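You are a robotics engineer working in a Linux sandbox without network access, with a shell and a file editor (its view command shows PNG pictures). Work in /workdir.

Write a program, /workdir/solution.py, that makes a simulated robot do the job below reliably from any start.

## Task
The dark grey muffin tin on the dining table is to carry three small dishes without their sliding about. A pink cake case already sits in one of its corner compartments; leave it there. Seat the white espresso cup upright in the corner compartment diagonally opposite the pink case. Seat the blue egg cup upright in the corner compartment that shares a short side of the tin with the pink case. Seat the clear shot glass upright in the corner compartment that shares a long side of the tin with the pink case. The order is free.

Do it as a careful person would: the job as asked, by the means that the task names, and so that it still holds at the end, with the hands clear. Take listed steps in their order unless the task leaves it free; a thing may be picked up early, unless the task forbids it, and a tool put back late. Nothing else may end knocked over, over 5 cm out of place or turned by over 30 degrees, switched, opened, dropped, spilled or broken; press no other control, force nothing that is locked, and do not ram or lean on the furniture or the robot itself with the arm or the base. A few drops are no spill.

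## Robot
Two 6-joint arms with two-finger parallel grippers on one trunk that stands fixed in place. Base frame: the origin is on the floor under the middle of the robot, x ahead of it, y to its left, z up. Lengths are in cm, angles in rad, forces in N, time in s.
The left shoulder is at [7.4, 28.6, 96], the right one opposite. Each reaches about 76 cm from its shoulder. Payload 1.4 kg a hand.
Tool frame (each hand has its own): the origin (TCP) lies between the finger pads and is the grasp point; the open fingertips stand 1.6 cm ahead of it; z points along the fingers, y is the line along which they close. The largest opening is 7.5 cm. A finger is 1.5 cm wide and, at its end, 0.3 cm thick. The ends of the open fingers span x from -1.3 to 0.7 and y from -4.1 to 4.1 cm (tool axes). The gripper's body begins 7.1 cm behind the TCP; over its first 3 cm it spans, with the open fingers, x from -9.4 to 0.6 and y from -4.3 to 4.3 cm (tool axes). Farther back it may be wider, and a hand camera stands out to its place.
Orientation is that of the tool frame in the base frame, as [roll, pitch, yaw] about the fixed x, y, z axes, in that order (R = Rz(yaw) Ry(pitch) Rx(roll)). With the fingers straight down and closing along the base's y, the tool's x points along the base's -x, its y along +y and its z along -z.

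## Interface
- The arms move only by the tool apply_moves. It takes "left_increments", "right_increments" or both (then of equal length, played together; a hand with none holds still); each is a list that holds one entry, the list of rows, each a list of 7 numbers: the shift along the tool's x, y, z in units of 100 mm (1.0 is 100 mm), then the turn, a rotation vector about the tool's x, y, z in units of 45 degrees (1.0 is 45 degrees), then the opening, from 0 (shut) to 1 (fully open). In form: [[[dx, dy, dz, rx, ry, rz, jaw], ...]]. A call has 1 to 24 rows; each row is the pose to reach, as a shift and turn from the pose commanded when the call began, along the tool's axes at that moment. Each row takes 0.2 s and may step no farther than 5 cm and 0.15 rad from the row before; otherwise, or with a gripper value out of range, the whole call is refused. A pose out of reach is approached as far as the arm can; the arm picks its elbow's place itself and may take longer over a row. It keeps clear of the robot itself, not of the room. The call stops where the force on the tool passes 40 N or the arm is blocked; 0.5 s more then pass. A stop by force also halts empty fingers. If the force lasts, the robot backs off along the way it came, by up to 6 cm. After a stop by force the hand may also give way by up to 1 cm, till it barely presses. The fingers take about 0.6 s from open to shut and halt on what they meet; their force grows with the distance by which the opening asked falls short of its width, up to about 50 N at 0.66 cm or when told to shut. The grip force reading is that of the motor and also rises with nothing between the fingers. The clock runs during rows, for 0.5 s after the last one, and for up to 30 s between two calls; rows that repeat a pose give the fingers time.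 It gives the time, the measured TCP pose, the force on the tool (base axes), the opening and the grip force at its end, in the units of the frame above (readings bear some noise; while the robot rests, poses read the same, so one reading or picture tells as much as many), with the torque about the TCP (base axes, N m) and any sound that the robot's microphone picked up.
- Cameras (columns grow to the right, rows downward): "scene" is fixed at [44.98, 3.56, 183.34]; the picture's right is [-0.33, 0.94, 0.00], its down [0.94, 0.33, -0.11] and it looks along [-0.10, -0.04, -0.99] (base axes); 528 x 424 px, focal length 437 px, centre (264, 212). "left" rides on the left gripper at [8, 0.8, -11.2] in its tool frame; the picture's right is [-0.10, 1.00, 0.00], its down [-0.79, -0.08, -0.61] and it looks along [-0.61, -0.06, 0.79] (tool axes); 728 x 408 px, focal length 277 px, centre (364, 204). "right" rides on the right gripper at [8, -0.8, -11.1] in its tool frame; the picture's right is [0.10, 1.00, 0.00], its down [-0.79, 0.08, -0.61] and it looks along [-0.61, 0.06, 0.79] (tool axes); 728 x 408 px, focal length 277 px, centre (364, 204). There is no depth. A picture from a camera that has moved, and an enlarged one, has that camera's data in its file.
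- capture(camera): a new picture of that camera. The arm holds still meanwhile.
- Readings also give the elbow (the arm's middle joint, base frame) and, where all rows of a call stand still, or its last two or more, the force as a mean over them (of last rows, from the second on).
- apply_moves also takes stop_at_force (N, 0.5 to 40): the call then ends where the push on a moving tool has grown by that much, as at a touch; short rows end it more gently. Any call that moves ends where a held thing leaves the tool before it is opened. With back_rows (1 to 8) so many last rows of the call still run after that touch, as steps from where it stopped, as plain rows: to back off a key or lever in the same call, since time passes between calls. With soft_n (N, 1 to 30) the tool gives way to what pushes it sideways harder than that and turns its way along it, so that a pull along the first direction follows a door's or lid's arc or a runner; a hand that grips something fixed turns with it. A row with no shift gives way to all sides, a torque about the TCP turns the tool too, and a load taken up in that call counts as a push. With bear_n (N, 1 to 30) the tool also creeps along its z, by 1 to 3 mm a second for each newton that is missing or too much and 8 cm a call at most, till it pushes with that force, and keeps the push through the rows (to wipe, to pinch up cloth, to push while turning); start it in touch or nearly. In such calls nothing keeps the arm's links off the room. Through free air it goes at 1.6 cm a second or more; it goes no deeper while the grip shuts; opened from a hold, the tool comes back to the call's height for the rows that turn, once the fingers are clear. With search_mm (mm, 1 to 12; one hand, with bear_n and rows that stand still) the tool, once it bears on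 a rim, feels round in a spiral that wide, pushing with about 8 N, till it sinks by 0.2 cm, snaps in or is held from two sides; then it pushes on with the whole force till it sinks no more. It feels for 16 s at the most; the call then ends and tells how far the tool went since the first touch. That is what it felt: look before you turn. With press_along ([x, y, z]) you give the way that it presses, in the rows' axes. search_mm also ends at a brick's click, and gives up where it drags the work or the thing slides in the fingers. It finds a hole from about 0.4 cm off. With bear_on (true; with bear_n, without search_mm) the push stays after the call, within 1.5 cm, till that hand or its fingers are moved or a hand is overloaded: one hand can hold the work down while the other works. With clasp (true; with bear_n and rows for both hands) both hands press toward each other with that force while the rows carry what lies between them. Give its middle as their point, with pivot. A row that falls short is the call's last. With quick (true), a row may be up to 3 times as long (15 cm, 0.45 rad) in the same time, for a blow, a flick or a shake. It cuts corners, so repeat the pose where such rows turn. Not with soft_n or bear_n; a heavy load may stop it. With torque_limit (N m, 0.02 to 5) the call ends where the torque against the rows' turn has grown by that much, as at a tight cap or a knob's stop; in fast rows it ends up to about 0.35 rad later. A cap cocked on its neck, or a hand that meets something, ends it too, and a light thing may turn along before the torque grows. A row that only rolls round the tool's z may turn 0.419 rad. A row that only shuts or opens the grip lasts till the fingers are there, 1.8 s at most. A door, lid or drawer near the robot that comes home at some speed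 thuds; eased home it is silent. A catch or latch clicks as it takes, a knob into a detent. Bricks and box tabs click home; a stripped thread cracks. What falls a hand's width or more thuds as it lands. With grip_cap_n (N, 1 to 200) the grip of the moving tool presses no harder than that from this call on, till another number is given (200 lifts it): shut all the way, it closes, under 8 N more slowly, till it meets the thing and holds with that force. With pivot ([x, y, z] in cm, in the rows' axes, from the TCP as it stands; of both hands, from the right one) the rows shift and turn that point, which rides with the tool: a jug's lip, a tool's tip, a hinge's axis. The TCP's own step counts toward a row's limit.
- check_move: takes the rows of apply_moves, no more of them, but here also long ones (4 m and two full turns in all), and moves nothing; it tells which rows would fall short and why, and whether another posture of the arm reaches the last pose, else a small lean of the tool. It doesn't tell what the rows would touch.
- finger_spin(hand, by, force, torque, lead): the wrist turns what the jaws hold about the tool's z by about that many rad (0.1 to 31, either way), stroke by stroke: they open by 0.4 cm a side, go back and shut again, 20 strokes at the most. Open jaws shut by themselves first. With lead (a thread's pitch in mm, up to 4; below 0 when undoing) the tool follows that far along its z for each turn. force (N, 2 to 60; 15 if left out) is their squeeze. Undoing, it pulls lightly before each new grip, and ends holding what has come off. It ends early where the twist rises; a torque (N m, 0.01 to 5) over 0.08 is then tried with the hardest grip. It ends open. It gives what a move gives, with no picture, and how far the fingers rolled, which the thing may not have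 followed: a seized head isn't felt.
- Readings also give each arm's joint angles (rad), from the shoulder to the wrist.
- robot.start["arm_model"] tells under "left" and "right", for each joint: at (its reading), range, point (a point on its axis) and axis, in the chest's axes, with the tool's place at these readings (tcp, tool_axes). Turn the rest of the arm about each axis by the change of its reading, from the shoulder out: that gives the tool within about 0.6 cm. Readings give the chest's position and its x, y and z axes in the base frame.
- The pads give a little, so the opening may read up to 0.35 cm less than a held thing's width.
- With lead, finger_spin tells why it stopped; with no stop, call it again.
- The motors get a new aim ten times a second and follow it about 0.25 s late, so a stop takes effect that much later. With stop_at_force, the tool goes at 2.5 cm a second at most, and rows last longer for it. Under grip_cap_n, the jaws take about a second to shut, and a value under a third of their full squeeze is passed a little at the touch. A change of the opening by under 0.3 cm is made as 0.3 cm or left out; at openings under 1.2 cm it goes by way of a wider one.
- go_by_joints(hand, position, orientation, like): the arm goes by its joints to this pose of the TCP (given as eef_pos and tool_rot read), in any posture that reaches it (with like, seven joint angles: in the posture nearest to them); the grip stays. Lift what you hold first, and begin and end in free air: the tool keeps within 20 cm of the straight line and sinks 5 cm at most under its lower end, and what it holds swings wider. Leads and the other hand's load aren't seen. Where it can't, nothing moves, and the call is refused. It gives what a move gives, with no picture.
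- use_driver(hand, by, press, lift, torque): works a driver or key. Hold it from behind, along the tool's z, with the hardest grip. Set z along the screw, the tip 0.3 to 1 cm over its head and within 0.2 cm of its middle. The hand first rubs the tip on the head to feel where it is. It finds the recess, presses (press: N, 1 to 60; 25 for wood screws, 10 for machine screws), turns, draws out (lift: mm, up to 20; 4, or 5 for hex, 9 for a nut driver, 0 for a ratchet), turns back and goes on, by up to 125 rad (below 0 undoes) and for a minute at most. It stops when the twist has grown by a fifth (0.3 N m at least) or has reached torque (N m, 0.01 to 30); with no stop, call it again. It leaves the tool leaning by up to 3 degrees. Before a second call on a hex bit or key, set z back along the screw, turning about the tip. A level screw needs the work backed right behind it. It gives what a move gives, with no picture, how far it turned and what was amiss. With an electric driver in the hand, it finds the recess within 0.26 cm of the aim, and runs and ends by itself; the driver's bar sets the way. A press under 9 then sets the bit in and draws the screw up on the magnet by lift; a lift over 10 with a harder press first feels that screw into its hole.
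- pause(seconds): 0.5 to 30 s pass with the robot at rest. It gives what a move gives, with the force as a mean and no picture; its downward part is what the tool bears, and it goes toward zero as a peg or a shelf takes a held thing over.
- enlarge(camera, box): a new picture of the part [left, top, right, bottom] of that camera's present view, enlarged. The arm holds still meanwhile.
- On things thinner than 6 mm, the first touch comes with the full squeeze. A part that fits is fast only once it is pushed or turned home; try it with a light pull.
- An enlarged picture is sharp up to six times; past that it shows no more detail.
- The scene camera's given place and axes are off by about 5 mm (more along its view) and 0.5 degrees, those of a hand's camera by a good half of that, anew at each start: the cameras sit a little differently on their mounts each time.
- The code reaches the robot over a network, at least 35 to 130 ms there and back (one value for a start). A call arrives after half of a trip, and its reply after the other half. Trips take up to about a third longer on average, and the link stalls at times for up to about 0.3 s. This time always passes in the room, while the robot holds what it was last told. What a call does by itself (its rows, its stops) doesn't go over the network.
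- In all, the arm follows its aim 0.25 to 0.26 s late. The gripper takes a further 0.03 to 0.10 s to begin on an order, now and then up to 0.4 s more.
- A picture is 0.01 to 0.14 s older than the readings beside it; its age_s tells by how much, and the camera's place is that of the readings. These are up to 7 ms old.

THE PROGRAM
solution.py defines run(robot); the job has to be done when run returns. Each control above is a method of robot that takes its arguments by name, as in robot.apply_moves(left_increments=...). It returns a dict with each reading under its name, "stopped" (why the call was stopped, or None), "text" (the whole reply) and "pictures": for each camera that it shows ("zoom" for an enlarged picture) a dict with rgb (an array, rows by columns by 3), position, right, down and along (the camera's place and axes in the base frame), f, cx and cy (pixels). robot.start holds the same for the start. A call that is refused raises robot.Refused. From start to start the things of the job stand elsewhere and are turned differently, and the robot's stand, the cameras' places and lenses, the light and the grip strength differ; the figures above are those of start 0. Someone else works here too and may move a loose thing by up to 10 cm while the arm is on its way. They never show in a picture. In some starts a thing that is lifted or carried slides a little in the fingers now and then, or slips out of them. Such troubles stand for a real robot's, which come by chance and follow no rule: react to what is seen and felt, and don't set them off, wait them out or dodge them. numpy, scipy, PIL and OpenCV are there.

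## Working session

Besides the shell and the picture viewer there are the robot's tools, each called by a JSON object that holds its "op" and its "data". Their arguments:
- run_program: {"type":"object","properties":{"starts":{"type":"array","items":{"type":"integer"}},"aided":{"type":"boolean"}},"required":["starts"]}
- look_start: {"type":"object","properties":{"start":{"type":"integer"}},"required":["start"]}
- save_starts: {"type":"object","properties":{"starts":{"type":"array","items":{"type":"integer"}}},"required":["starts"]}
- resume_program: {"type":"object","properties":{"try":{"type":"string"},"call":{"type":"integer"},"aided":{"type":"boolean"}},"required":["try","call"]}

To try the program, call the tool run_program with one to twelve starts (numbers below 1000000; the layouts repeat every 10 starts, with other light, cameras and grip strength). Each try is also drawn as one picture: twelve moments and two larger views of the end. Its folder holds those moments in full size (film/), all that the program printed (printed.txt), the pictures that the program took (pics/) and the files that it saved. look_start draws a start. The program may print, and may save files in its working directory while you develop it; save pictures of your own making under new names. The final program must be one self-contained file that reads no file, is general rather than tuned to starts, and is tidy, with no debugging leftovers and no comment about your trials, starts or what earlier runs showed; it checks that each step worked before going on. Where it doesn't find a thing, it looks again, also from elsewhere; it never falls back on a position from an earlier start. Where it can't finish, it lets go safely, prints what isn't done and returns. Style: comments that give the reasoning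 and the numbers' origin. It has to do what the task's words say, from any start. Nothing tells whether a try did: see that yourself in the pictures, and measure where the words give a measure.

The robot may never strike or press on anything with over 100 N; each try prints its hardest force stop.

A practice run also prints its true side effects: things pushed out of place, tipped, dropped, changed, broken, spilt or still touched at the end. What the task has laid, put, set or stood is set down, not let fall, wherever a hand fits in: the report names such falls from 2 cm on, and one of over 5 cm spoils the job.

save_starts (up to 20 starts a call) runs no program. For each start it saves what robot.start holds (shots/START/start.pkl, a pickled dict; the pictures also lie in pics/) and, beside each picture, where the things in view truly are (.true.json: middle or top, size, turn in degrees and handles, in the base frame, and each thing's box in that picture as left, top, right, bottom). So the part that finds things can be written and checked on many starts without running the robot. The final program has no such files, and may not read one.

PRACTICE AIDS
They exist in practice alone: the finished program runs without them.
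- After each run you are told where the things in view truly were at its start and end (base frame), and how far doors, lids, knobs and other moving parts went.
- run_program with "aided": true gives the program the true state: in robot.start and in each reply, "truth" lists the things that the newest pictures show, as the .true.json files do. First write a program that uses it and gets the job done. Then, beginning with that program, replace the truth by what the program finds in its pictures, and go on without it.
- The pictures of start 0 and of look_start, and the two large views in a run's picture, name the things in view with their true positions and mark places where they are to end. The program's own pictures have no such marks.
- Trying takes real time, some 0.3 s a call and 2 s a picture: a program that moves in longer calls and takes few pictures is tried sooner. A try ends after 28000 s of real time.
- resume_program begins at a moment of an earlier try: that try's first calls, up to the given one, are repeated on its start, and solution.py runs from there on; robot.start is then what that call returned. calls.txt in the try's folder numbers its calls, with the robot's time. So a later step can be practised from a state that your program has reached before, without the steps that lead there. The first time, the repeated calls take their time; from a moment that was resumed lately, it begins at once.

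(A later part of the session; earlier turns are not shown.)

```bash
cd /workdir && cp solution.py dev/final_v6.py && sed -n 520,1130p solution.py
```

```text
        return points[keep] @ frame.T + self.foot, along[keep] @ frame.T


# ---------------------------------------------------------------------------- finding things

GRID_STEP = 0.3     # about a pixel of the overhead camera
# All of the table that the arms can reach.
GRID = grid(np.arange(20, 85, GRID_STEP), np.arange(-62, 62, GRID_STEP))
PLACES = GRID.reshape(-1, 2)

# The ways that a dish can rest on the table, and evenly spread ways for it to lie in or on the
# tin (a golden-angle spiral; neighbours are about 14 degrees apart).
LYING_AXES = np.sin(LYING_TILT) * heading(np.arange(0, 360, 10) * DEG) + np.cos(LYING_TILT) * UP
TABLE_AXES = np.vstack([UP, -UP, LYING_AXES])
ANY_AXES = np.array([np.sqrt(1 - z * z) * heading(2.39996 * k) + z * UP
                     for k, z in enumerate(np.linspace(1, -1, 200))])

# Levels of a fit's evidence. China gives 40 to 120, or 20 in glare, and the glass 25 to 55. From
# above, an empty well's floor can pass for the glass with up to 25; from near it cannot.
SURE, LIKELY = 30, 15


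def enlarge(robot, camera, view, point, half):
    """An enlarged picture of `half` cm round a point, or None if that is out of view.

    It takes over the corrected camera pose of `view`, a picture from the same place."""
    middle, reach = view.project(point), half * view.scale(point)
    low, high = np.maximum(middle - reach, 0), np.minimum(middle + reach, view.size - 1)
    if reach < 0 or (high - low).min() < max(20, reach):
        return None
    reply = robot.enlarge(camera=camera, box=[float(x) for x in (*low, *high)])
    zoom = View(reply["pictures"]["zoom"])
    zoom.place, zoom.axes = view.place, view.axes
    return zoom


def circle_map(view, radius, z):
    """For each grid place, how well a level circle there lies on edges of the picture."""
    centres = at_height(GRID, z)
    points, tangents = ring(radius, 24)
    normals = view.normals(points + centres.mean((0, 1)), tangents)
    return np.mean([view.support(centres + p, n, 1.3) for p, n in zip(points, normals)], 0)


def pink_share(view, tin):
    """Share of the case's well that is pink: red beats green there by over 55 % (0.45 in
    logarithms), and on nothing else in the room by over 35 %."""
    inside = np.concatenate([ring(r, 16)[0] for r in (1.0, 1.8, 2.6)])
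    seen = view.colour(inside + tin.well(CASE.well))
    return np.mean(seen[:, 0] - seen[:, 1] > 0.45)


def find_tin(view):
    """The tin in an overhead picture, from its lattice of twelve circles and the pink case.
    None if it is not seen.

    The tin's size in the picture also tells how high the camera truly is; view is set right.
    """
    circles = circle_map(view, WELL_RADIUS, TIN_TOP_Z).astype(np.float32)
    sides = heading(np.arange(0, 180, 3)[:, None] * DEG + (0, np.pi / 2))
    lattices = np.array([
        sum(cv2.warpAffine(circles, np.array([[1, 0, -dy], [0, 1, -dx]]), circles.shape[::-1])
            for dx, dy, _ in (WELL_PITCH * WELLS) @ axes / GRID_STEP).ravel()
        for axes in sides])
    found = []
    # A lattice also fits one pitch aside, so the three best are tried with the tin's outline.
    for index in spaced(PLACES, np.argsort(-lattices.max(0)), 4.0, 3):
        tin = Tin(at_height(PLACES[index], TIN_TOP_Z), sides[lattices[:, index].argmax()])
        contour = joined([tin.rims(WELLS), tin.outline()])
        found.append((tin, fit_contour(view, lambda _eye: contour, tin.centre,
                                       (1e-4, 1e-4, 0.02, 0.4, 0.4, 1.5), (2, 1.3), 600)))
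    tin, fit = max(found, key=lambda entry: entry[1].score)
    if fit.score < 0.4:
        return None
    view.place = view.place - fit.motion[5] * UP
    centre, axes = at_height(fit.apply(tin.centre), TIN_TOP_Z), tin.axes @ fit.rotation.T
    tin = max((Tin(centre, at_height(axes, 0) * [[a], [b]]) for a in (1, -1) for b in (1, -1)),
              key=lambda flip: pink_share(view, flip))
    return tin if pink_share(view, tin) > 0.4 else None


def has_its_colour(view, pose):
    """Whether the picture shows the dish's colour inside its outline.

    In logarithms, blue less red is over 0.5 on the egg cup and within 0.25 of nothing on white
    or clear things, whatever the camera's cast. On fruit and on the case it is far below."""
    inside = pose.middle + 0.9 * (pose.hull() - pose.middle)
    seen = view.colour(inside[view.shows(inside)])
    if len(seen) < 6:
        return False
    blueness = seen[:, 2] - seen[:, 0]
    if pose.dish is EGG_CUP:
        return np.percentile(blueness, 80) > 0.35
    return -0.3 < np.median(blueness) < 0.35


def fit_dish(view, pose, tilt, shift, tin=None, pivot=None, tries=3000):
    """The dish's pose near an expected one, and the evidence for it. `tilt` (about the pivot, or
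    else the rim) and `shift` tell how far off that expectation may be."""
    if view is None:
        return pose, 0.0

    def contour(eye):
        points, tangents = pose.contour(eye)
        shown = slice(None) if tin is None else ~tin.hides(points, view.place)
        return points[shown], tangents[shown]

    widest = float(np.clip(np.rint(0.2 * view.scale(pose.rim)), 3, 8))      # 2 mm, in pixels
    blurs = sorted((widest, widest, 0.6 * widest, 3, 2, 2, 1.3), reverse=True)
    spread = np.append(np.broadcast_to(tilt, 3), np.broadcast_to(shift, 3))
    fit = fit_contour(view, contour, pose.rim if pivot is None else pivot, spread, blurs, tries)
    found = pose.moved(fit)
    evidence = fit.evidence if has_its_colour(view, found) else 0.0
    return found, evidence


def best_of(found):
    """The best of some (pose, evidence) pairs."""
    return max(found, key=lambda pair: pair[1])


def likeliest(found, expected, trust):
    """The likeliest pose among some (pose, evidence) pairs. Noise alone lends some evidence to
    a wrong pose, so one that is 1 cm or 15 degrees from the expected has to lead by `trust`."""
    def merit(pair):
        pose, evidence = pair
        turned = angle_between(pose.axis, expected.axis) / (15 * DEG)
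        return evidence - trust * min(norm(pose.middle - expected.middle) + turned, 1)

    return max(found, key=merit)[0]


def standing_guesses(view, tin, dish):
    """Places on the table where an overhead picture shows a ring like the dish's rim."""
    z = TABLE_Z + dish.height
    scores = (circle_map(view, dish.radius, z) + circle_map(view, dish.bore, z)).ravel()
    scores[tin.distance(at_height(PLACES, 0)) < 1] = -np.inf
    poses = [Pose.standing(dish, PLACES[k]) for k in spaced(PLACES, np.argsort(-scores), 2.0, 6)]
    return [pose for pose in poses if has_its_colour(view, pose)]


def any_guesses(view, tin, dish, centre, reach, apart):
    """Poses in which the dish might stand or lie within `reach` of a place, the best first.

    Each way of resting is tried at each place of a fine grid. The answers differ from each
    other by `apart` cm at the rim or the foot."""
    steps = np.arange(-reach, reach + 0.01, 0.35)
    places = at_height(grid(steps, steps).reshape(-1, 2), 0) + centre
    blur = float(max(1.3, np.rint(0.17 * view.scale(places.mean(0)))))
    beside = tin.distance(places)
    found = []
    for axes, where in ((TABLE_AXES, places[beside > 1.5]), (ANY_AXES, places[beside < 3.0])):
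        if not len(where):
            continue
        poses = [Pose.around(dish, where.mean(0), axis) for axis in axes]
        if axes is TABLE_AXES:
            poses = [pose.on_table() for pose in poses]
        shifts = where - where.mean(0)
        scores = []
        for pose in poses:
            points, tangents = (part[::2] for part in pose.contour(view.place))
            normals = view.normals(points, tangents)
            scores.append((view.support(points + shifts[:, None], normals, blur) - 0.2).sum(1))
        scores = np.array(scores)
        pairs = [*enumerate(scores.argmax(1)), *zip(scores.argmax(0), range(len(where)))]
        found += [(scores[k, n], poses[k].shifted(shifts[n])) for k, n in pairs]
    ends = np.array([np.append(pose.rim, pose.foot) for _, pose in found])
    best = spaced(ends, np.argsort([-score for score, _ in found]), apart, 12)
    return [found[k][1] for k in best if has_its_colour(view, found[k][1])]


def identify(view, tin, guess, reach=1.5):
    """The best fitting pose of a dish near a guess, however it lies, and its evidence."""
    if view is None:
        return guess, 0.0
    guesses = any_guesses(view, tin, guess.dish, guess.middle, reach, 1.5)[:6]
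    fits = [fit_dish(view, pose, 6 * DEG, 0.5, tin, tries=1500) for pose in guesses]
    return best_of([(guess, 0.0), *fits])


# ------------------------------------------------------------------------ what is on the table

# One picture tells no height. Take that of a fruit bowl, or of a dish for what has newly come.
CLUTTER_TOP_Z, STRAY_TOP_Z = TABLE_Z + 13, TABLE_Z + 2 * CUP.radius
CLUTTER_SLOPE = 0.11    # wires and fruit change by more a pixel, a cloth's hem and shadows by less


def without_specks(mask):
    """A mask of edge pixels, less those with few others within 8 cm. Even the outline of a dish
    has over 100 pixels; a shadow that falls on a cloth's hem makes fewer."""
    return mask & (cv2.boxFilter(np.float32(mask), -1, (61, 61), normalize=False) > 80)


class Room:
    """The tin, the dishes and the rest of the table, as of one overhead picture.

    `first` is the earliest such picture. Edges that it lacks are of things that have moved."""

    def __init__(self, overhead, tin, first):
        self.overhead, self.tin = overhead, tin
        self.slope = overhead.slope()
        self.novelty = np.maximum(self.slope - cv2.dilate(first.slope(), np.ones((3, 3))), 0)
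        self.unknown = overhead.copy()      # all that is accounted for gets blanked out in it
        corners = tin.corners()
        self.unknown.hide(np.vstack([corners, at_height(corners, TABLE_Z)]), 5)

        # Only what lies behind the tin's front is certain to be table. The floor beside the
        # table is less than 60 % as light as its top; shadows are lighter.
        front, ahead = corners[:, 0].min() + 3, overhead.copy()
        ahead.hide(at_height(grid((-100, front), (-150, 150)).reshape(-1, 2), TABLE_Z), 0)
        beside = np.abs(tin.distance(at_height(PLACES, 0)) - 6) < 2
        samples = overhead.project(at_height(PLACES[beside & (PLACES[:, 0] > front)], TABLE_Z))
        light = overhead.log.mean(2)
        self.ahead = ahead.free > 0
        self.dark = light < np.median(overhead.pick(light, samples)) - 0.5

        self.poses = {}
        self.add(tin.seat(CASE))

    def add(self, pose):
        """Take note of a dish, and map how far each pixel is from anything unknown, in cm."""
        self.poses[pose.dish] = pose
        self.unknown.hide(pose.hull(), 7)
        unknown = self.unknown.free > 0
        clutter = without_specks(unknown & self.ahead & (self.slope > CLUTTER_SLOPE))
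        strays = without_specks(unknown & (self.novelty > CLUTTER_SLOPE))
        self.to_clutter, self.to_strays, self.to_rough = (
            cv2.distanceTransform(np.uint8(~mask), cv2.DIST_L2, 5)
            / self.overhead.scale(self.tin.centre)
            for mask in (clutter | strays, strays, clutter | (unknown & self.dark) | ~self.ahead))

    def others(self, dish):
        return [pose for pose in self.poses.values() if pose.dish is not dish]

    def is_seated(self, pose):
        """Whether a dish stands upright in its own well, whose floor leaves it 0.8 cm of play."""
        off = pose.foot - self.tin.seat(pose.dish).foot
        return pose.tilt < pose.dish.slant and norm(off[:2]) < 1.3 and abs(off[2]) < 0.5

    def is_blocked(self, dish):
        """Whether another dish is in the way of this one's seat."""
        seat = self.tin.seat(dish).hull()
        return any(other.clearance(seat).min() < 0 for other in self.others(dish))

    def dropped(self, pose, way=-UP):
        """A pose slid along a downward line to where the dish meets the table or the tin."""
        shifts = np.arange(-4, 12, 0.1)[:, None] * way / -way[2]
        # Shrunk by a tenth, a dish that is seen a little askew does not catch in its well.
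        points = pose.middle + 0.9 * (pose.hull() - pose.middle) + shifts[:, None]
        sunk = ((points[..., 2] < TABLE_Z) | (self.tin.clearance(points) < 0)).any(1)
        return pose.shifted(shifts[max(sunk.argmax() - 2, 0)])

    def settled(self, pose):
        """A pose made exact, if it is near to one in which the dish rests on the table."""
        tilt = min((0, LYING_TILT, np.pi), key=lambda rest: abs(rest - pose.tilt))
        if (self.tin.distance(pose.middle) < 1 or abs(tilt - pose.tilt) > 8 * DEG
                or abs(pose.bottom - TABLE_Z) > 1.2):
            return pose
        axis = np.sin(tilt) * unit(at_height(pose.axis, 0)) + np.cos(tilt) * UP
        return Pose(pose.dish, pose.rim, axis).on_table()

    def blank(self, view, dish):
        """A copy of a view without the edges of the tin and of the other dishes."""
        if view is None:
            return None
        view = view.copy()
        for index in WELLS:
            view.hide_line(self.tin.rims([index])[0], 0.2)
        view.hide_line(self.tin.corners(), 0.2)
        for pose in self.others(dish):
            view.hide(pose.hull(), 3)
        return view

    def new_places(self, dish):
        """Places round which there are new edges that no other dish explains, the most first."""
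        view = self.blank(self.overhead, dish)
        # Grain makes up to 2 % a pixel. The blur gathers an outline into a hill in its middle.
        novelty = np.clip(self.novelty - 0.02, 0, CLUTTER_SLOPE) * view.free
        novelty = cv2.GaussianBlur(novelty, (0, 0), 2 * view.scale(self.tin.centre))
        places = at_height(PLACES, TIN_TOP_Z + 1)
        amount = view.pick(novelty, view.project(places))
        order = np.argsort(-amount)
        return places[spaced(places, order[amount[order] > 0.001], 4.0, 8)]

    def clearance(self, points, dish):
        """Distance from the table, the tin and the dishes other than this one."""
        return np.min([points[..., 2] - TABLE_Z, self.tin.clearance(points),
                       *(pose.clearance(points) for pose in self.others(dish))], 0)

    def clutter_clearance(self, points, strays_only=False):
        """Distance from all unknown things, or only from those that have come since the start."""
        distances = self.to_strays if strays_only else self.to_clutter
        aside = self.overhead.pick(distances, self.overhead.project(points))
        return np.maximum(aside, points[..., 2] - (STRAY_TOP_Z if strays_only else CLUTTER_TOP_Z))

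    def free_spots(self, dish, base):
        """Bare places on the table within an arm's easy reach, near to the dish's seat."""
        places = at_height(PLACES, TABLE_Z)
        bare = self.overhead.pick(self.to_rough, self.overhead.project(places))
        space = np.min([bare + 2, self.tin.distance(places),
                        *(pose.clearance(places + UP) for pose in self.others(dish))], 0)
< truncated lines 302-316 >
... cm in any posture.
BIAS_SPREAD = np.append(np.array([0.5, 0.5, 1, 3, 2, 2]) * DEG, (1.5, 1.5, 0.5))
GRIP_N = 20         # some twenty times a dish's weight, and far from harming china or glass
TRAVEL, CARRY, CREEP = 2.7, 1.3, 0.7        # mean cm a row
TURN_CM = 33        # a row may go 5 cm or 0.15 rad, so a radian counts as this many cm

# The hand as balls (x, y, z, radius in the tool frame), from overhead pictures of it. A finger
# is a flat wedge with a heel that stands far out; its y counts from its gripping face.
FINGER_BALLS = np.array([
    (-0.35, 0.15, 1.4, 0.2), (0.35, 0.15, 1.4, 0.2), (-1.1, 0.2, 0.5, 0.25), (0.4, 0.25, 0.2, 0.3),
    (-1.9, 0.25, -0.4, 0.3), (0.3, 0.35, -1.2, 0.4), (-3.0, 0.35, -1.5, 0.45),
    (-4.3, 0.5, -2.7, 0.6), (0.1, 0.6, -2.8, 0.7), (-6.3, 0.9, -4.4, 1.0), (-8.7, 1.1, -5.2, 1.1),
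    (-3.0, 1.1, -5.0, 1.2), (-0.3, 1.1, -5.2, 1.2)])
BODY_BALLS = np.array([
    (-8.0, 0, -7.5, 2.0), (-1.0, 0, -7.0, 1.8), (-4.5, 0, -8.0, 3.2), (-4.5, 0, -12.0, 3.4),
    (-4.5, 0, -16.6, 4.8), (2.0, 0, -12.0, 0.8), (5.0, 0, -12.0, 0.8), (8.0, 0, -12.0, 2.0)])


def hand_balls(gap):
    """Middles and radii of the hand's balls. The radii include a margin that grows with the
    distance from the fingertips, as the camera watches only those."""
    finger = FINGER_BALLS + (0, gap / 2, 0, 0)
    balls = np.vstack([finger, finger * (1, -1, 1, 1), BODY_BALLS])
    return balls[:, :3], balls[:, 3] + 0.1 + 0.05 * norm((balls[:, :3] - FINGERTIP)[:, ::2])


def least_squares(matrix, wanted):
    """Solves one or many linear systems, slightly damped for where they are singular."""
    square = inverted(matrix) @ matrix + 1e-4 * np.eye(matrix.shape[-1])
    return np.linalg.solve(square, inverted(matrix) @ wanted[..., None])[..., 0]


def pose_error(tcp, axes, at, at_axes):
    """The shift and the turn that lead from the second pose to the first."""
    return np.concatenate([tcp - at, rotvec_of(axes @ inverted(at_axes))], -1)


def tool_axes(yaw, lean):
    """Fingers down, then leaned outward by `lean` toward the heading `yaw`."""
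    return turn(yaw * UP) @ turn((0, -lean, 0)) @ np.diag([-1.0, 1.0, -1.0])


class Arm:
    """One arm. `tcp` and `axes` are the hand's pose as best known: the readings, corrected by
    what its camera has seen. Goals are given in the same terms."""

    def __init__(self, robot, side):
        self.robot, self.side = robot, side
        start, model = robot.start, robot.start["arm_model"][side]
        chest, chest_axes = np.array(start["chest position"]), np.array(start["chest axes"])
        self.joint_points = np.array(model["point"])[JOINTS] @ chest_axes + chest
        self.joint_axes = unit(np.array(model["axis"])[JOINTS] @ chest_axes)
        self.model_joints = np.array(model["at"])[JOINTS]
        self.model_pose = (np.array(model["tcp"]) @ chest_axes + chest,
                           turn(rotvec_of((np.array(model["tool_axes"]) @ chest_axes).T)))
        self.low, self.high = (np.array(model["range"])[JOINTS] + (0.03, -0.03)).T
        # The elbow is straight at 0.24. Near to that, its friction reads as a force of 40 N.
        self.low[ELBOW] = 0.7
        self.base = self.joint_points[0]

        self.bias, self.doubt = np.zeros(9), np.diag(BIAS_SPREAD ** 2)
        self.aligned = False                                # whether the bias has been measured
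        self.friction, self.sag = FRICTION, np.zeros(6)     # each joint's lag
        self.jaw = 1.0
        self.held = None                                    # a dish's pose in the tool frame
        self.held_is_sure = True                            # whether a picture has borne it out
        self.take_readings(start)
        self.commanded = self.joints

        view = View(start["pictures"][side])
        self.camera_place = (view.place - self.tcp) @ self.axes     # as given (tool frame)
        self.camera_axes = self.axes.T @ view.axes
        self.camera_shift, self.camera_score = np.zeros(3), 0.0     # as found from the fingers

    # -- state

    def take_readings(self, reply):
        self.joints = np.array(reply[self.side + "_joint angles"])[JOINTS]
        self.gap = reply[self.side + "_finger_gap"]
        self.follow(np.array(reply[self.side + "_eef_pos"]),
                    Rotation.from_euler("xyz", reply[self.side + "_tool_rot"]).as_matrix())

    def follow(self, tcp, axes):
        """Take on the joint angles that give this reading; it is finer than their own."""
        for _ in range(4):
            *at, jacobian = self.forward(self.joints)
            self.joints = self.joints + least_squares(jacobian, pose_error(tcp, axes, *at))

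    @property
    def tcp(self):
        return self.pose_at(self.joints)[0]

    @property
    def axes(self):
        return self.pose_at(self.joints)[1]

    @property
    def load(self):
        """Where the held dish is in the room."""
        return self.held.in_room(self.tcp, self.axes)

    def grips(self, dish):
        """Whether the gap fits the dish. It tapers by up to 0.6 cm, and the pads give 0.35."""
        return -1.1 < self.gap - 2 * dish.radius < 0.5

    def bearing(self, point):
        return np.arctan2(point[..., 1] - self.base[1], point[..., 0] - self.base[0])

    # -- kinematics, for one pose or for many at once

    def forward(self, joints):
        """The place and axes that the readings give at these joint angles, and the Jacobian."""
        rotation, shift, lines = np.eye(3), np.zeros(3), []
        for point, axis, angle in zip(self.joint_points, self.joint_axes,
                                      (joints - self.model_joints).T):
            point, axis = rotation @ point + shift, rotation @ axis
            lines.append((point, axis))
            step = turn(axis * angle[..., None])
            rotation, shift = step @ rotation, rotated(step, shift - point) + point
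        tcp = rotation @ self.model_pose[0] + shift
        columns = [np.concatenate(np.broadcast_arrays(np.cross(axis, tcp - point), axis), -1)
                   for point, axis in lines]
        return tcp, rotation @ self.model_pose[1], np.stack(columns, -1)

    def pose_at(self, joints):
        """As forward, but where the hand truly is."""
        tcp, axes, jacobian = self.forward(joints + self.bias[:6])
        return tcp + self.bias[6:], axes, jacobian

    def joints_for(self, tcp, axes):
        """Joint angles (elbow up) for a pose. Where a joint is at its end, the hand keeps to
        the place and leans instead; NaN if even that does not do."""
        joints = np.zeros(tcp.shape[:-1] + (6,)) + (0.0, 0.6, 1.7, 0.7, np.pi / 2, 0.0)
        sense = np.sign(self.joint_axes[0, 2])      # the arms are mirror images
        roll = self.bearing(tcp) - np.arctan2(-axes[..., 0, 1], axes[..., 1, 1])
        joints[..., 0] = sense * self.bearing(tcp)
        joints[..., ROLL] = sense * ((roll + np.pi) % (2 * np.pi) - np.pi)
        for _ in range(14):
            *at, jacobian = self.pose_at(joints)
            error = pose_error(tcp, axes, *at)
            # A joint that is beyond its end is drawn back by a stiff spring.
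            back = np.clip(joints, self.low, self.high) - joints
            springs = 300 * np.eye(6) * (back != 0)[..., None]
            step = least_squares(np.concatenate([jacobian, springs], -2),
                                 np.concatenate([error, 300 * back], -1))
            joints += step / np.maximum(1, np.abs(step).max(-1, keepdims=True) / 0.4)
        joints = np.clip(joints, self.low, self.high)
        error = pose_error(tcp, axes, *self.pose_at(joints)[:2])
        near = (norm(error[..., :3]) < 0.1) & (norm(error[..., 3:]) < 0.4)
        return np.where(near[..., None], joints, np.nan)

    def leeway(self, joints):
        """How far the tightest joint is from its end."""
        return np.minimum(joints - self.low, self.high - joints).min(-1)

    # -- moving

    def play(self, rows):
        """Play rows; a call that ends early is a trouble."""
        reply = self.robot.apply_moves(**{self.side + "_increments": [rows]}, grip_cap_n=GRIP_N)
        self.take_readings(reply)
        if reply["stopped"] or "out of reach" in reply["text"]:
            self.commanded = self.joints
            raise Trouble(reply["stopped"] or "the arm falls short")

    def send(self, path, pace):
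        """Command a smooth move through some joint angles. Rows that are worked out from joint
        angles cannot be out of reach."""
        path = np.vstack([self.commanded, path])
        if np.isnan(path).any():
            raise Trouble("a pose is out of reach")
        path = np.linspace(path[:-1], path[1:], 10, axis=1).reshape(-1, 6)
        places, rotations, _ = self.forward(path)
        swings = norm(rotvec_of(inverted(rotations[:-1]) @ rotations[1:]))
        steps = np.maximum(norm(np.diff(places, axis=0)), TURN_CM * swings)
        marks = np.append(0, np.cumsum(steps + 1e-6))
        # A call has up to 24 rows. It eases in and out, so its top speed is 1.57 times the mean.
        calls = int(np.ceil(marks[-1] / pace / 22))
        count = int(np.ceil(marks[-1] / pace / calls)) + 2
        ease = (1 - np.cos(np.linspace(0, np.pi, count + 1)[1:])) / 2
        for call in range(calls):
            at = (call + ease) / calls * marks[-1]
            joints = np.stack([np.interp(at, marks, column) for column in path.T], 1)
            place, rotation, _ = self.forward(joints)
            start, axes, _ = self.forward(self.commanded)
            self.play(np.column_stack([(place - start) @ axes / 10,
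                                       rotvec_of(axes.T @ rotation) / (np.pi / 4),
                                       np.full(count, self.jaw)]).tolist())
            self.commanded = joints[-1]

    def lead(self, path):
        """Commands for going through some joint angles, and the way that each joint last turns.

        Friction holds each joint back by a fixed angle, 6 mm at the tool in all, so the command
        leads by that angle in the direction that the joint has to turn.
        """
        at, way, commands = self.joints, np.zeros(6), []
        for joints in path:
            turns = np.abs(joints - at) > 0.0015
            at, way = np.where(turns, joints, at), np.where(turns, np.sign(joints - at), way)
            commands.append(joints + np.where(way != 0, self.sag + way * self.friction,
                                              self.commanded - self.joints))
        return np.clip(commands, self.low, self.high), way

    def go(self, path, pace):
        """Go through some joint angles in free air, and learn from how far each falls short.
        Friction differs from start to start, and sag with posture and load."""
        commands, way = self.lead(path)
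        self.send(commands, pace)
        short = np.clip(path[-1] - self.joints, -0.02, 0.02)
        self.sag = np.clip(self.sag + 0.45 * (way != 0) * short, -0.02, 0.02)
        self.friction = np.clip(self.friction + 0.25 * way * short, FRICTION / 3, 1.6 * FRICTION)

    def take_route(self, path):
        """Rise to where a route begins, then go along it."""
        if norm(self.pose_at(path[0])[0] - self.tcp) > 1:
            self.go(path[:1], CARRY)
        self.go(path[1:], TRAVEL if self.held is None else CARRY)

    def move(self, tcp, axes, pace=TRAVEL, within=np.inf):
        """Go to a pose, and correct twice at most until the readings are `within` (cm) of it."""
        lag = self.friction, self.sag
        for speed in (pace, CREEP, CREEP):
            self.go([self.joints_for(tcp, axes)], speed)
            miss = norm(self.tcp - tcp)
            if miss < within:
                return
            if miss > 1.5:
                break
        if miss > 0.5:      # something is in the way, and that tells nothing about the joints
            self.friction, self.sag = lag
        if miss > 1.5:
            raise Trouble("the arm is held up")

    def touch(self, tcp, axes):
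        """Creep toward a pose that lies a little beyond what the hand's load will meet."""
        self.send(self.lead([self.joints_for(tcp, axes)])[0], CREEP)

    def relax(self):
        """Take back the push on whatever the hand has met."""
        self.send(self.joints + self.sag, CREEP)

    def back_off(self, distance):
        """Draw the hand back along its fingers."""
        self.move(self.tcp - distance * self.axes[:, 2], self.axes, CARRY)

    def set_gap(self, gap):
        self.jaw = float(np.clip(gap / FULL_GAP, 0, 1))
        self.play([[0.0] * 6 + [self.jaw]] * 3)

    # -- seeing

    def find_fingers(self, view):
        """Learn where the camera sits on the hand from the open fingers' outline. The picture
        with the clearest outline counts, as the dark fingers are faint in front of the tin."""
        view.place, view.axes = self.camera_place, self.camera_axes     # in the tool frame
        fit = fit_contour(view, finger_contour, FINGERTIP, (1e-4,) * 3 + (0.3,) * 3,
                          (3, 2, 1.3, 1.3), 2000)
        if fit.score > max(self.camera_score, 0.5):
            self.camera_shift, self.camera_score = -fit.motion[3:], fit.score

    def pose_camera(self, view):
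        """Give a view its camera's corrected pose."""
        view.place = self.tcp + self.axes @ (self.camera_place + self.camera_shift)
        view.axes = self.axes @ self.camera_axes

    def hide_hand(self, view):
        """Blank out the hand in a picture of its own camera."""
        root = [(0.9, 7.2, -5.6), (0.9, 3.75, -5.6), (-6.5, 3.75, -5.2)]
        finger = np.vstack([FINGER_OUTLINE, root]) - (0, (FULL_GAP - self.gap) / 2, 0)
        palm = np.array([(x, y, z) for x in (-9.4, 0.6) for y in (-6, 6) for z in (-5.6, -9)])
        for points in (finger, finger * (1, -1, 1), palm):
            view.hide(points @ self.axes.T + self.tcp, int(view.f / 90))

    def hide_arm(self, view):
        """Blank out the parked arm in an overhead picture; its elbow is 30 cm above its base."""
        hand = hand_balls(FULL_GAP)[0] @ self.axes.T + self.tcp
        view.hide(np.vstack([hand, self.base, self.base + 30 * UP]), int(5 * view.scale(self.tcp)))

    def look(self):
        view = View(self.robot.capture(camera=self.side)["pictures"][self.side])
        # The picture brings the newest readings along, in the form of its camera's pose.
        rotation = view.axes @ self.camera_axes.T
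        self.follow(view.place - rotation @ self.camera_place, rotation)
        if self.gap > FULL_GAP - 0.1 and self.camera_score < 0.9:
            self.find_fingers(view)
        self.pose_camera(view)
        self.hide_hand(view)
        return view

    def look_closely(self, view, pose):
        """An enlarged picture of a dish that is expected at `pose`."""
        zoom = enlarge(self.robot, self.side, view, pose.middle, 5.5)
        if zoom is not None:
            self.hide_hand(zoom)
        return zoom
```

```bash
cd /workdir && sed -n 1130,1750p solution.py | head -c 29500
```

```text
        return zoom

    def align(self, view, tin, poses):
        """Correct the hand's pose, and the view's, by the wells that the view shows.
        Returns whether they fit, or None if too little of them is in view to tell."""
        clear = view.copy()
        for pose in poses:
            clear.hide(pose.hull(), 4)
        rims = tin.rims([index for index in WELLS if index != CASE.well])
        wells = clear.shows(rims[0]).sum() / RIM_POINTS
        if wells < (1.2 if self.aligned else 3.5):
            return None
        # At first the hand is off by up to 6 degrees and the overhead camera by up to 2 cm.
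        if self.aligned:
            spread, blurs = np.repeat([0.6 * DEG, 0.4], 3), (5, 3, 3, 2, 2, 1.3)
        else:
            spread, blurs = np.repeat([3.0 * DEG, 1.2], 3), (8, 8, 5, 5, 3, 3, 2, 2, 1.3)
        fit = fit_contour(clear, lambda _eye: rims, self.tcp, spread, blurs)
        if fit.score < 0.6:     # a true fit scores 0.75 to 0.95
            return False if wells > 2.5 else None

        # A Kalman filter's step. Five wells tell the pose within 0.1 cm and 0.2 degrees; the
        # bias is allowed to drift a little, as the joints bend with posture and load.
        tcp, axes, jacobian = self.pose_at(self.joints)
        effect = np.hstack([jacobian, np.eye(6, 3)])
        noise = np.diag(np.repeat([0.1, 0.2 * DEG], 3) ** 2) * 5 / wells
        doubt = self.doubt + np.diag(np.repeat([0.03 * DEG, 0.08], (6, 3)) ** 2)
        gain = doubt @ effect.T @ np.linalg.inv(effect @ doubt @ effect.T + noise)
        self.bias = self.bias + gain @ pose_error(fit.undo(tcp), fit.rotation.T @ axes, tcp, axes)
        self.doubt, self.aligned = doubt - gain @ effect @ doubt, True
        self.pose_camera(view)
        return True


# ------------------------------------------------------------------------------------ planning

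ROLLS = np.arange(0, 360, 15) * DEG
PITCHES = np.arange(-180, 180, 5) * DEG
# Kinds of grip: how far below the rim the pads sit, how far the fingertips reach beyond the
# dish's axis, and a cost. The first leaves the dish room to slide; the short ones fit into a well.
BITES = ((1.0, 1.25, 0.0), (1.6, 1.25, 0.1), (0.4, 1.25, 0.3), (2.6, 1.25, 0.6),
         (0.5, 0.75, 1.2), (1.7, 0.75, 1.2))
LEAST_SLACK, SLACK = 0.4, 0.75      # between each open finger and the dish
APPROACH = 6.0                      # straight run of the hand along its fingers
CLUTTER_COST = 100.0                # more than any sum of other costs
TRUNK_X = 17                        # check_move lets every hand pass that keeps ahead of this


@dataclass
class Hold:
    """A pose of the hand that has a dish between its fingers."""
    cost: float
    arm: Arm
    grip: Pose          # the dish in the tool frame
    tcp: np.ndarray
    axes: np.ndarray
    gap: float          # as wide as the fingers may open there

    def fitted_to(self, pose):
        """The hand's place and axes for the same grip, if the dish is at `pose`."""
        axes = turn_onto(self.axes @ self.grip.axis, pose.axis) @ self.axes
        return pose.rim - axes @ self.grip.rim, axes


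class Planner:
    """Chooses how to grip a dish and where to put it.

    The fingers always close across the dish. A grip is then the fingers' angle to its axis and
    their place along it, and the hand is still free to roll round that axis. One grip has to
    serve at both ends of a move. If none leads to the seat, the dish is stood on the table
    first, and if even that is impossible it is laid down in a handier direction.
    """

    def __init__(self, room, arms, dish):
        self.room, self.arms, self.dish = room, arms, dish
        axes = -np.stack([np.sin(PITCHES), 0 * PITCHES, np.cos(PITCHES)], 1)
        self.grips = [Pose(dish, FINGERTIP - beyond * UP + depth * axis, axis)
                      for depth, beyond, _ in BITES for axis in axes]
        # Looking along a dish's axis, the camera cannot tell how it is tilted.
        end_on = np.abs(axes @ unit(arms[0].camera_place)) > np.cos(25 * DEG)
        self.grip_costs = np.concatenate([cost + 3 * end_on for _, _, cost in BITES])
        self._holds, self._stages = {}, [[(room.tin.seat(dish), 0.0)]]

    def holds(self, arm, pose, grips):
        """For each grip, the best way for an arm to hold the dish at `pose`. The cost of one
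        that hits something or is out of reach is infinite."""
        frames = inverted(np.array([grip.frame() for grip in grips]))
        axes = (pose.frame() @ turn(ROLLS[:, None] * UP) @ frames[:, None]).reshape(-1, 3, 3)
        tcps = pose.rim - rotated(axes, np.repeat([grip.rim for grip in grips], len(ROLLS), 0))
        costs, spare = np.full(len(axes), np.inf), np.zeros(len(axes))
        lean = angle_between(axes[:, :, 2], -UP)
        keep = np.flatnonzero((lean < 65 * DEG) & (norm(tcps - arm.base) < 76))
        middles, radii = hand_balls(2 * (self.dish.radius + LEAST_SLACK))
        spare[keep] = np.inf
        for back in (0, 1.5, 3.5, APPROACH):
            balls = tcps[keep, None] + (middles - back * UP) @ inverted(axes[keep])
            room = (self.room.clearance(balls, self.dish) - radii).min(1)
            spare[keep] = np.minimum(spare[keep], room)
            keep = keep[room > 0]
        if len(keep):
            tcp, rotation = tcps[keep], axes[keep]
            joints, raised, drawn = (arm.joints_for(tcp + away, rotation)
                                     for away in (0, 4 * UP, -APPROACH * rotation[:, :, 2]))
            easy = (arm.leeway(joints) > 0.1) & (arm.leeway(raised) > 0) & (arm.leeway(drawn) > 0)
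            balls = tcp[:, None] + middles @ inverted(rotation)
            cluttered = (self.room.clutter_clearance(balls) < radii + 1).any(1)
            rear = (balls[..., 0] - radii).min(1) - APPROACH * np.maximum(rotation[:, 0, 2], 0)
            # Each term is 1 where it begins to be awkward: a leaning hand, a slanted grip, a
            # rolled wrist, a stretched elbow, a hand near the trunk and a tight place.
            cost = ((lean[keep] / (45 * DEG)) ** 2 + (rotation[:, 2, 1] / np.sin(25 * DEG)) ** 2
                    + (joints[:, ROLL] / (100 * DEG)) ** 2
                    + (np.maximum(1.3 - raised[:, ELBOW], 0) / 0.45) ** 2
                    + (np.maximum(TRUNK_X - rear, 0) / 1.5) ** 2
                    + (np.maximum(0.6 - spare[keep], 0) / 0.35) ** 2 + CLUTTER_COST * cluttered)
            costs[keep[easy]] = cost[easy]
        # Spare room is shared between the fingers' inner and outer sides.
        gaps = 2 * (self.dish.radius + np.clip(LEAST_SLACK + spare / 2, LEAST_SLACK, SLACK))
        best = costs.reshape(len(grips), -1).argmin(1) + len(ROLLS) * np.arange(len(grips))
        return [Hold(costs[k], arm, grip, tcps[k], axes[k], gaps[k])
                for k, grip in zip(best, grips)]

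    def all_holds(self, arm, pose):
        if (arm, pose) not in self._holds:
            self._holds[arm, pose] = self.holds(arm, pose, self.grips)
        return self._holds[arm, pose]

    def link(self, start, goal):
        """The cost of the cheapest move from one pose to another, and its hold at the start."""
        best = np.inf, None
        # A long way from the dish's middle, the grip has to bear a torque when the dish lies.
        lever = max(np.sin(start.tilt), np.sin(goal.tilt)) * np.array(
            [norm(grip.middle - FINGERTIP + UP) for grip in self.grips])
        for arm in self.arms:
            picks = self.all_holds(arm, start)
            costs = self.grip_costs + (lever / 2.5) ** 2 + [hold.cost for hold in picks]
            if np.isfinite(costs).any():
                costs += [hold.cost for hold in self.all_holds(arm, goal)]
            if costs.min() < best[0]:
                best = costs.min(), picks[costs.argmin()]
        return best

    def stage(self, steps):
        """Poses that are this many moves from the seat, each with the cost of those moves."""
        while len(self._stages) <= steps:
            later = [entry for stage in self._stages for entry in stage]
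            axes = [UP] if len(self._stages) == 1 else LYING_AXES[::3]
            poses = [Pose.around(self.dish, spot, axis).on_table() for axis in axes
                     for arm in self.arms for spot in self.room.free_spots(self.dish, arm.base)]
            costs = [min(self.link(pose, goal)[0] + rest for goal, rest in later) for pose in poses]
            self._stages.append([entry for entry in zip(poses, costs) if np.isfinite(entry[1])])
        return self._stages[steps]

    def best_move(self, offer):
        """The goal and the hold of the move that leaves the fewest more to do. offer(goal)
        gives the cost and the hold for going there."""
        best = np.inf, None, None
        for steps in range(3):
            for goal, rest in self.stage(steps):
                cost, hold = offer(goal)
                if cost + rest < best[0]:
                    best = cost + rest, goal, hold
            if best[0] < CLUTTER_COST:
                break
        if best[1] is None:
            raise Trouble(f"no way to move the {self.dish.name} is within reach")
        return best[1:]

    def pick(self, pose):
        """The hold with which to pick the dish up."""
        if not any(np.isfinite(hold.cost) for arm in self.arms
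                   for hold in self.all_holds(arm, pose)):
            raise Trouble(f"the fingers cannot get at the {self.dish.name}")
        return self.best_move(lambda goal: self.link(pose, goal))[1]

    def put(self, arm, goal=None):
        """Where to put the dish as it now sits in the hand, and the hold there; a given goal is
        kept if it can be. Set down with a tilt of up to 8 degrees the dish rights itself, which
        helps where room is short."""
        tilts = np.array([0, -4, 4, -8, 8]) * DEG
        grips = [Pose.around(self.dish, arm.held.middle, turn((0, tilt, 0)) @ arm.held.axis)
                 for tilt in tilts]

        def offer(pose):
            holds = self.holds(arm, pose, grips)
            costs = (3 * tilts / self.dish.slant) ** 2 + [hold.cost for hold in holds]
            return costs.min(), holds[costs.argmin()]

        cost, hold = (np.inf, None) if goal is None else offer(goal)
        return (goal, hold) if np.isfinite(cost) else self.best_move(offer)


def route(room, arm, tcp, axes):
    """Joint angles on the way to a goal, raised just enough to clear everything; so the way
    may begin above the hand, and end above the goal.

    The joints turn evenly, as that stays within reach however far the hand has to turn. A dish
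    is carried low, to keep its fall short if it slips."""
    joints = np.linspace(arm.joints, arm.joints_for(tcp, axes), 30)
    if np.isnan(joints).any():
        raise Trouble("a pose is out of reach")
    places, rotations, jacobians = arm.pose_at(joints)
    middles, radii = hand_balls(arm.gap)
    held = arm.held
    if held is not None:
        # Unseen, the dish may have slid down by as much as the pads overlap it, some 1.5 cm.
        hull = held.hull() - (0 if arm.held_is_sure else 1.5) * UP @ arm.axes
        middles, radii = np.vstack([middles, hull]), np.append(radii, np.full(len(hull), 0.4))
    # A moving hand strays from its path, and the more so the more it tips on the way.
    radii = radii + (2.5 if held is None else 1.0 + 1.2 * angle_between(*rotations[[0, -1], 2]))
    balls = places[:, None] + middles @ inverted(rotations)
    lowest = (balls[..., 2] - radii).min(1)
    for level in TABLE_Z + np.arange(0.05, 20, 0.2):
        lift = (np.maximum(np.linspace(*lowest[[0, -1]], len(lowest)), level) - lowest)[:, None]
        lifted = balls + lift[..., None] * UP
        clear = np.minimum(room.clearance(lifted, held and held.dish),
                           room.clutter_clearance(lifted, strays_only=held is not None))
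        if (clear > radii).all():
            break
    raised = arm.joints_for(places + lift * UP, rotations)
    # Where the arm is too far stretched to raise the hand straight up, its shoulder alone does.
    joints[:, SHOULDER] += lift[:, 0] / jacobians[:, 2, SHOULDER]
    return np.where(np.isnan(raised), joints, raised)


# ------------------------------------------------------------------------------------- the job

# The cup comes last: it hangs in its well by its round shoulder, and a jolt of the tin tilts it.
DISHES = (EGG_CUP, GLASS, CUP)
# Middles of the squares, 22 cm wide, in which the table is searched for a lost dish.
TILES = at_height(grid((42, 64), (-44, -22, 0, 22, 44)).reshape(-1, 2), TIN_TOP_Z + 1)
ROUNDS = 30         # four if all goes well; a fall costs up to four more
MOST_FAILURES = 7   # with one dish, or with the survey
# Evidence that it takes to overturn a pose that was guessed, and one that was measured from near.
GUESSED, MEASURED = 4, 14


class Job:
    def __init__(self, robot):
        self.robot = robot
        self.arms = [Arm(robot, "left"), Arm(robot, "right")]
        self.room = self.first_view = None
        self.hints = {}             # for each dish, the poses that the latest survey suggests
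        self.last_seen = {}         # each dish's latest sure pose
        self.seated = set()         # seen from near in their seats, and not moved since
        self.fresh = set()          # those of them that were seen after the latest grip
        self.failures = Counter()   # by dish; None stands for the survey

    # -- going places

    def travel(self, arm, tcp, axes):
        """Go over everything to a pose, or to as near above it as is safe at speed."""
        arm.take_route(route(self.room, arm, tcp, axes))

    def park(self, arm, swing=50 * DEG):
        """Take the hand out of the overhead camera's way, at the height where it began."""
        yaw = np.sign(arm.base[1]) * swing
        tcp, axes = at_height(arm.base + 27 * heading(yaw), 98), tool_axes(yaw / 2, 15 * DEG)
        if norm(arm.tcp - tcp) < 3:
            return
        if self.room is None:
            arm.move(tcp, axes)
        else:
            self.travel(arm, tcp, axes)

    def make_way(self, arm):
        for other in self.arms:
            if other is not arm:
                self.park(other)

    def face(self, arm, point, distance):
        """Point the open hand at a place from that far away, as steeply as a bent elbow allows.
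        Returns whether that is within reach."""
        for lean in np.arange(10, 61, 5) * DEG:
            axes = tool_axes(arm.bearing(point), lean)
            tcp = point - distance * axes[:, 2]
            joints = arm.joints_for(tcp, axes)
            if arm.leeway(joints) > 0.15 and joints[ELBOW] > 1.0:
                self.make_way(arm)
                self.travel(arm, tcp, axes)
                return True
        return False

    def align(self, arm):
        """Before an arm's first work, learn over the tin what its readings are off by."""
        tin = self.room.tin
        for nearer, distance in ((4, 14), (7, 18), (10, 13)):
            point = tin.centre - nearer * heading(arm.bearing(tin.centre))
            if not arm.aligned and self.face(arm, point, distance):
                arm.align(arm.look(), tin, self.room.poses.values())
        if not arm.aligned:
            raise Trouble(f"the {arm.side} camera does not make out the tin")

    def nearest_arm(self, point):
        arm = min(self.arms, key=lambda arm: norm(point - arm.base))
        self.align(arm)
        return arm

    # -- finding from above

    def survey(self):
        """Find the tin and the dishes from above, with the hands out of the way."""
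        for swing in np.array([50, 80, 30]) * DEG:
            for arm in self.arms:
                self.park(arm, swing)
            view = View(self.robot.capture(camera="scene")["pictures"]["scene"])
            tin = find_tin(view)
            if tin is not None:
                break
        else:
            raise Trouble("the tin with the pink case is not to be seen")
        for arm in self.arms:
            arm.hide_arm(view)
        self.first_view = self.first_view or view
        self.room = room = Room(view, tin, self.first_view)
        self.seated = {dish for dish in self.seated if self.is_still_seated(dish)}
        for dish in self.seated:
            room.add(self.last_seen[dish])

        # What is found is blanked out for the rest, so the plainest dish comes first.
        found = {dish: [] for dish in (EGG_CUP, CUP, GLASS) if dish not in self.seated}
        for search in (self.search_last_place, self.search_table):
            for dish in [dish for dish in found if dish not in room.poses]:
                for pose, evidence in search(dish):
                    # From so far away the distance is unsure, but the dish rests on something.
                    pose = room.settled(room.dropped(pose, pose.middle - view.place))
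                    found[dish].append((pose, evidence))
                    if evidence > SURE:
                        self.note(pose)
                        break
        for dish, fits in found.items():
            fits.sort(key=lambda fit: -fit[1])
            self.hints[dish] = [pose for pose, evidence in fits[:3] if evidence > LIKELY]
            if self.hints[dish]:
                room.add(self.hints[dish][0])

    def from_above(self, pose):
        zoom = enlarge(self.robot, "scene", self.room.overhead, pose.middle, 8)
        return self.room.blank(zoom, pose.dish)

    def check_from_above(self, pose):
        return fit_dish(self.from_above(pose), pose, 2 * DEG, (0.4, 0.4, 0.1), self.room.tin)

    def is_still_seated(self, dish):
        """Whether later work has plainly left a seated dish as it was."""
        if dish in self.fresh:
            return self.room.is_seated(self.last_seen[dish])
        pose, evidence = self.check_from_above(self.last_seen[dish])
        return evidence > SURE and self.room.is_seated(pose)

    def search_last_place(self, dish):
        if dish in self.last_seen:
            yield self.check_from_above(self.last_seen[dish])

    def search_table(self, dish):
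        """Fits of a dish where the table has changed since the start, however it may lie there,
        and wherever there is a ring like its rim."""
        room = self.room
        for place in room.new_places(dish):
            guess = Pose.around(dish, place, UP)
            yield identify(self.from_above(guess), room.tin, guess, 3.0)
        for guess in standing_guesses(room.blank(room.overhead, dish), room.tin, dish)[:4]:
            yield self.check_from_above(guess)

    def note(self, pose):
        pose = self.last_seen[pose.dish] = self.room.settled(pose)
        self.room.add(pose)
        return pose

    # -- finding from near

    def sweep(self, dish):
        """Poses of a dish that the hands' cameras suggest, as they pass over the table."""
        last = self.last_seen.get(dish, self.room.tin.seat(dish)).middle
        for tile in [at_height(last, TILES[0, 2]), *TILES[np.argsort(norm(TILES - last))]]:
            arm = self.nearest_arm(tile)
            if not self.face(arm, tile, 18):
                continue
            view = arm.look()
            arm.align(view, self.room.tin, self.room.others(dish))
            blanked, fits = self.room.blank(view, dish), [(None, LIKELY)]
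            for shift in at_height(grid((-8, 0, 8), (-8, 0, 8)).reshape(-1, 2), 0):
                for guess in any_guesses(blanked, self.room.tin, dish, tile + shift, 4.2, 5.0)[:1]:
                    zoom = self.room.blank(arm.look_closely(view, guess), dish)
                    fits.append(identify(zoom, self.room.tin, guess))
            pose, _ = best_of(fits)
            if pose is not None:
                yield self.room.settled(pose)

    def locate(self, dish):
        """A dish's pose as seen from near.

        If the survey's hints prove wrong, the dish has most likely just been moved, and a new
        survey is quicker than a sweep."""
        hints = self.hints[dish]
        if not hints or self.failures[dish] >= 2:
            hints = chain(hints, self.sweep(dish))
        for pose in hints:
            self.room.add(pose)
            arm = self.nearest_arm(pose.middle)
            if self.face(arm, pose.middle, 11):
                stands = pose.tilt == 0     # as only `settled` makes it
                with suppress(Trouble):
                    return self.note(self.sight(arm, pose, 1 * DEG if stands else None, 0.8))
        raise Trouble(f"the {dish.name} is not where it was sought")

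    def sight(self, arm, pose, tilt, shift, trust=GUESSED):
        """Measure a dish with the hand's camera, near where it is expected. If it does not fit
        well, or `tilt` is None, it is tried every way round."""
        view, tin = arm.look(), self.room.tin
        arm.align(view, tin, [*self.room.others(pose.dish), pose])
        zoom = self.room.blank(arm.look_closely(view, pose), pose.dish)
        fits = [fit_dish(zoom, pose, tilt or 8 * DEG, (shift, shift, 0.25), tin)]
        if tilt is None or best_of(fits)[1] < SURE:
            fits += [fit_dish(zoom, pose, 0.5 * DEG, 0.1, tin), identify(zoom, tin, pose, 2.0)]
        fits = [fit for fit in fits if fit[1] > LIKELY]
        if not fits:
            raise Trouble(f"the {pose.dish.name} is not where it was")
        # The dish is still about, but an unclear picture need not tell better where it is.
        return likeliest([(pose, trust), *fits], pose, trust)

    # -- handling

    def next_dish(self):
        """The dish to work on. After every second failure the others get their turn."""
        left = [dish for dish in DISHES
                if dish not in self.seated and self.failures[dish] < MOST_FAILURES]
        return min(left, key=lambda dish: (self.room.is_blocked(dish), self.failures[dish] // 2),
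                   default=None)

    def advance(self, dish):
        """Bring a dish one move nearer to its seat, or see that it is there."""
        pose = self.locate(dish)
        if not self.room.is_seated(pose):
            if self.room.is_blocked(dish):
                raise Trouble(f"something is in the way of the {dish.name}")
            pose = self.shift(pose)
        if self.room.is_seated(pose):
            self.seated.add(dish)
            self.fresh.add(dish)

    def shift(self, pose):
        """Pick a dish up and put it down. Returns its pose as seen afterwards."""
        dish = pose.dish
        planner = Planner(self.room, self.arms, dish)
        hold = planner.pick(pose)
        if not hold.arm.aligned:
            self.align(hold.arm)
            planner = Planner(self.room, self.arms, dish)
            hold = planner.pick(pose)
        arm = hold.arm
        self.make_way(arm)
        self.fresh.clear()
        self.grip(hold, pose)
        try:
            goal = self.deliver(planner, arm)
        except (Trouble, self.robot.Refused):
            if arm.held is not None:
                arm.set_gap(0)      # gives the fingers time to shut, if the dish is gone
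                if arm.grips(dish):
                    self.deliver(planner, arm, pose)
            raise
        pose = self.note(self.sight(arm, self.last_seen[dish], 4 * DEG, 0.4))
        if norm(pose.middle - goal.middle) > 2.5 or angle_between(pose.axis, goal.axis) > 0.5:
            raise Trouble(f"the {dish.name} did not stay as it was put")
        return pose

    def grip(self, hold, planned):
        """Close in on a dish step by step and grip it."""
        arm, pose, dish = hold.arm, planned, planned.dish
        tcp, axes = hold.fitted_to(pose)
        start = tcp - APPROACH * axes[:, 2]
        self.travel(arm, start, axes)
        arm.set_gap(hold.gap)
        if norm(start - arm.tcp) > 1:
            arm.move(start, axes, CARRY)
        for back in (3.0, 0, 0, 0, None):
            seen = self.sight(arm, pose, 1 * DEG if planned.tilt == 0 else 3 * DEG, 0.4, MEASURED)
            # The plan's margins hold only near to what it was made for.
            turned = angle_between(seen.axis, planned.axis)
            if norm(seen.middle - planned.middle) > 2 or turned > 0.3:
                self.note(seen)
                raise Trouble(f"the {dish.name} is not as it seemed")
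            pose = Pose(dish, seen.rim, self.room.settled(seen).axis)
            tcp, axes = hold.fitted_to(pose)
            miss = (tcp - arm.tcp) @ axes
            if norm(miss) < 0.3:
                break
            if back is None:
                # A pad is 1.5 cm wide; within a third of that it bears on the dish's widest
                # part. Fingertips that meet the tin 1 cm early still reach the dish's axis.
                if norm(miss[:2]) < 0.5 and -0.5 < miss[2] < 1:
                    break
                raise Trouble("the hand does not settle on its place")
            arm.move(tcp - back * axes[:, 2], axes, CREEP, within=0.4 if back else 0.25)
        held = pose.in_hand(arm.tcp, arm.axes)
        arm.set_gap(0)
        if not arm.grips(dish):
            self.let_go(arm, hold.gap)
            raise Trouble(f"the fingers have missed the {dish.name}")
        arm.held, arm.held_is_sure = held.centred(), True

    def watch(self, arm):
        """Measure the dish in the hand, as it may slide there. Returns whether the wells are
        where they should be, or None if they are out of view."""
        dish = arm.held.dish
        if not arm.grips(dish):
            raise Trouble(f"the {dish.name} has slipped")
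        view = arm.look()
        wells_fit = arm.align(view, self.room.tin, [*self.room.others(dish), arm.load])
        zoom = self.room.blank(arm.look_closely(view, arm.load), dish)
        if zoom is None:
            return wells_fit
        hull = arm.load.hull()
        zoom.hide(hull[self.room.tin.hides(hull, zoom.place)], 0)
        # In the tool frame: the dish can slide and swing between the pads, but not across them.
        zoom.place, zoom.axes = (zoom.place - arm.tcp) @ arm.axes, arm.axes.T @ zoom.axes
        fits = [(arm.held, MEASURED / 2)]   # if the picture tells nothing, it has not slid
        for swing, slide, tries in ((0.3, 0.02, 600), (3, 0.2, 6000), (14, 0.6, 6000)):
            seen, evidence = fit_dish(zoom, arm.held.centred(), np.array([1, swing, 1]) * DEG,
                                      (slide, 0.04, slide), pivot=np.zeros(3), tries=tries)
            # One corner of the pads is enough to hold it; 0.2 cm is the error of a fit.
            if seen.clearance(PAD_CORNERS).min() < 0.2:
                fits.append((seen, evidence))
        arm.held = likeliest(fits, arm.held, MEASURED)
        arm.held_is_sure = dict(fits)[arm.held] > LIKELY
        return wells_fit

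    def carry(self, arm, hold):
        """Carry the held dish to above a hold. If it has slid down on the way it would shove the
        tin, so it is measured once more just short of the tin's edge."""
        path = route(self.room, arm, hold.tcp, hold.axes)
        places, rotations, _ = arm.pose_at(path)
        hulls = places[:, None] + arm.held.hull() @ inverted(rotations)
        edge = (self.room.tin.distance(hulls).min(1) < 1).argmax()
        if edge > 3:    # else the way begins at the edge, or does not cross it
            arm.take_route(path[:edge])
            self.watch(arm)
        self.travel(arm, hold.tcp, hold.axes)

    def deliver(self, planner, arm, goal=None):
        """Carry the held dish to a goal, or else to the best one, and set it down.
        Returns the goal that it was set down at."""
        _, hold = planner.put(arm, goal)
        arm.go(route(self.room, arm, hold.tcp, hold.axes)[:1], CARRY)
        self.watch(arm)
        # The hand makes up for a small swing of the dish between the fingers. After a larger one
        # the hold is chosen anew, less readily each time.
        for swing in np.array([5, 6, 8, 10, 12]) * DEG:
            planned = arm.held.axis
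            goal, hold = planner.put(arm, goal)
            self.carry(arm, hold)
            into_tin = self.room.tin.distance(goal.middle) < 0
            if self.watch(arm) is False and into_tin:
                raise Trouble("the tin is not where it was")
            # The arm gives 1 cm to 5 N, so aiming a little too low is a light touch. Away from
            # the tin the hand's height is less sure.
            heights = (TIN_TOP_Z + 0.7 - goal.bottom, 1.0, -0.25) if into_tin else (1.0, -0.6)
            for height in heights:
                if angle_between(planned, arm.held.axis) > swing:
                    break
                axes = hold.axes @ turn_onto(arm.held.axis, planned)
                dish = arm.held.in_room(np.zeros(3), axes)
                tcp = at_height(goal.foot - dish.foot, goal.bottom - dish.bottom + height)
                if height > 0:
                    arm.move(tcp, axes, CREEP, within=0.3)
                else:
                    arm.touch(tcp, axes)
                self.watch(arm)
            else:
                if arm.load.bottom < goal.bottom + (0.4 if into_tin else 0.8):
                    self.let_go(arm, hold.gap)
                    return goal
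        raise Trouble(f"the {planner.dish.name} does not go down")

    def let_go(self, arm, gap):
        """Open the fingers and draw the hand back along them."""
        arm.relax()
        if arm.held is not None:
            self.last_seen[arm.held.dish], arm.held = arm.load, None
        arm.set_gap(gap)
        arm.back_off(APPROACH)
        arm.set_gap(
```

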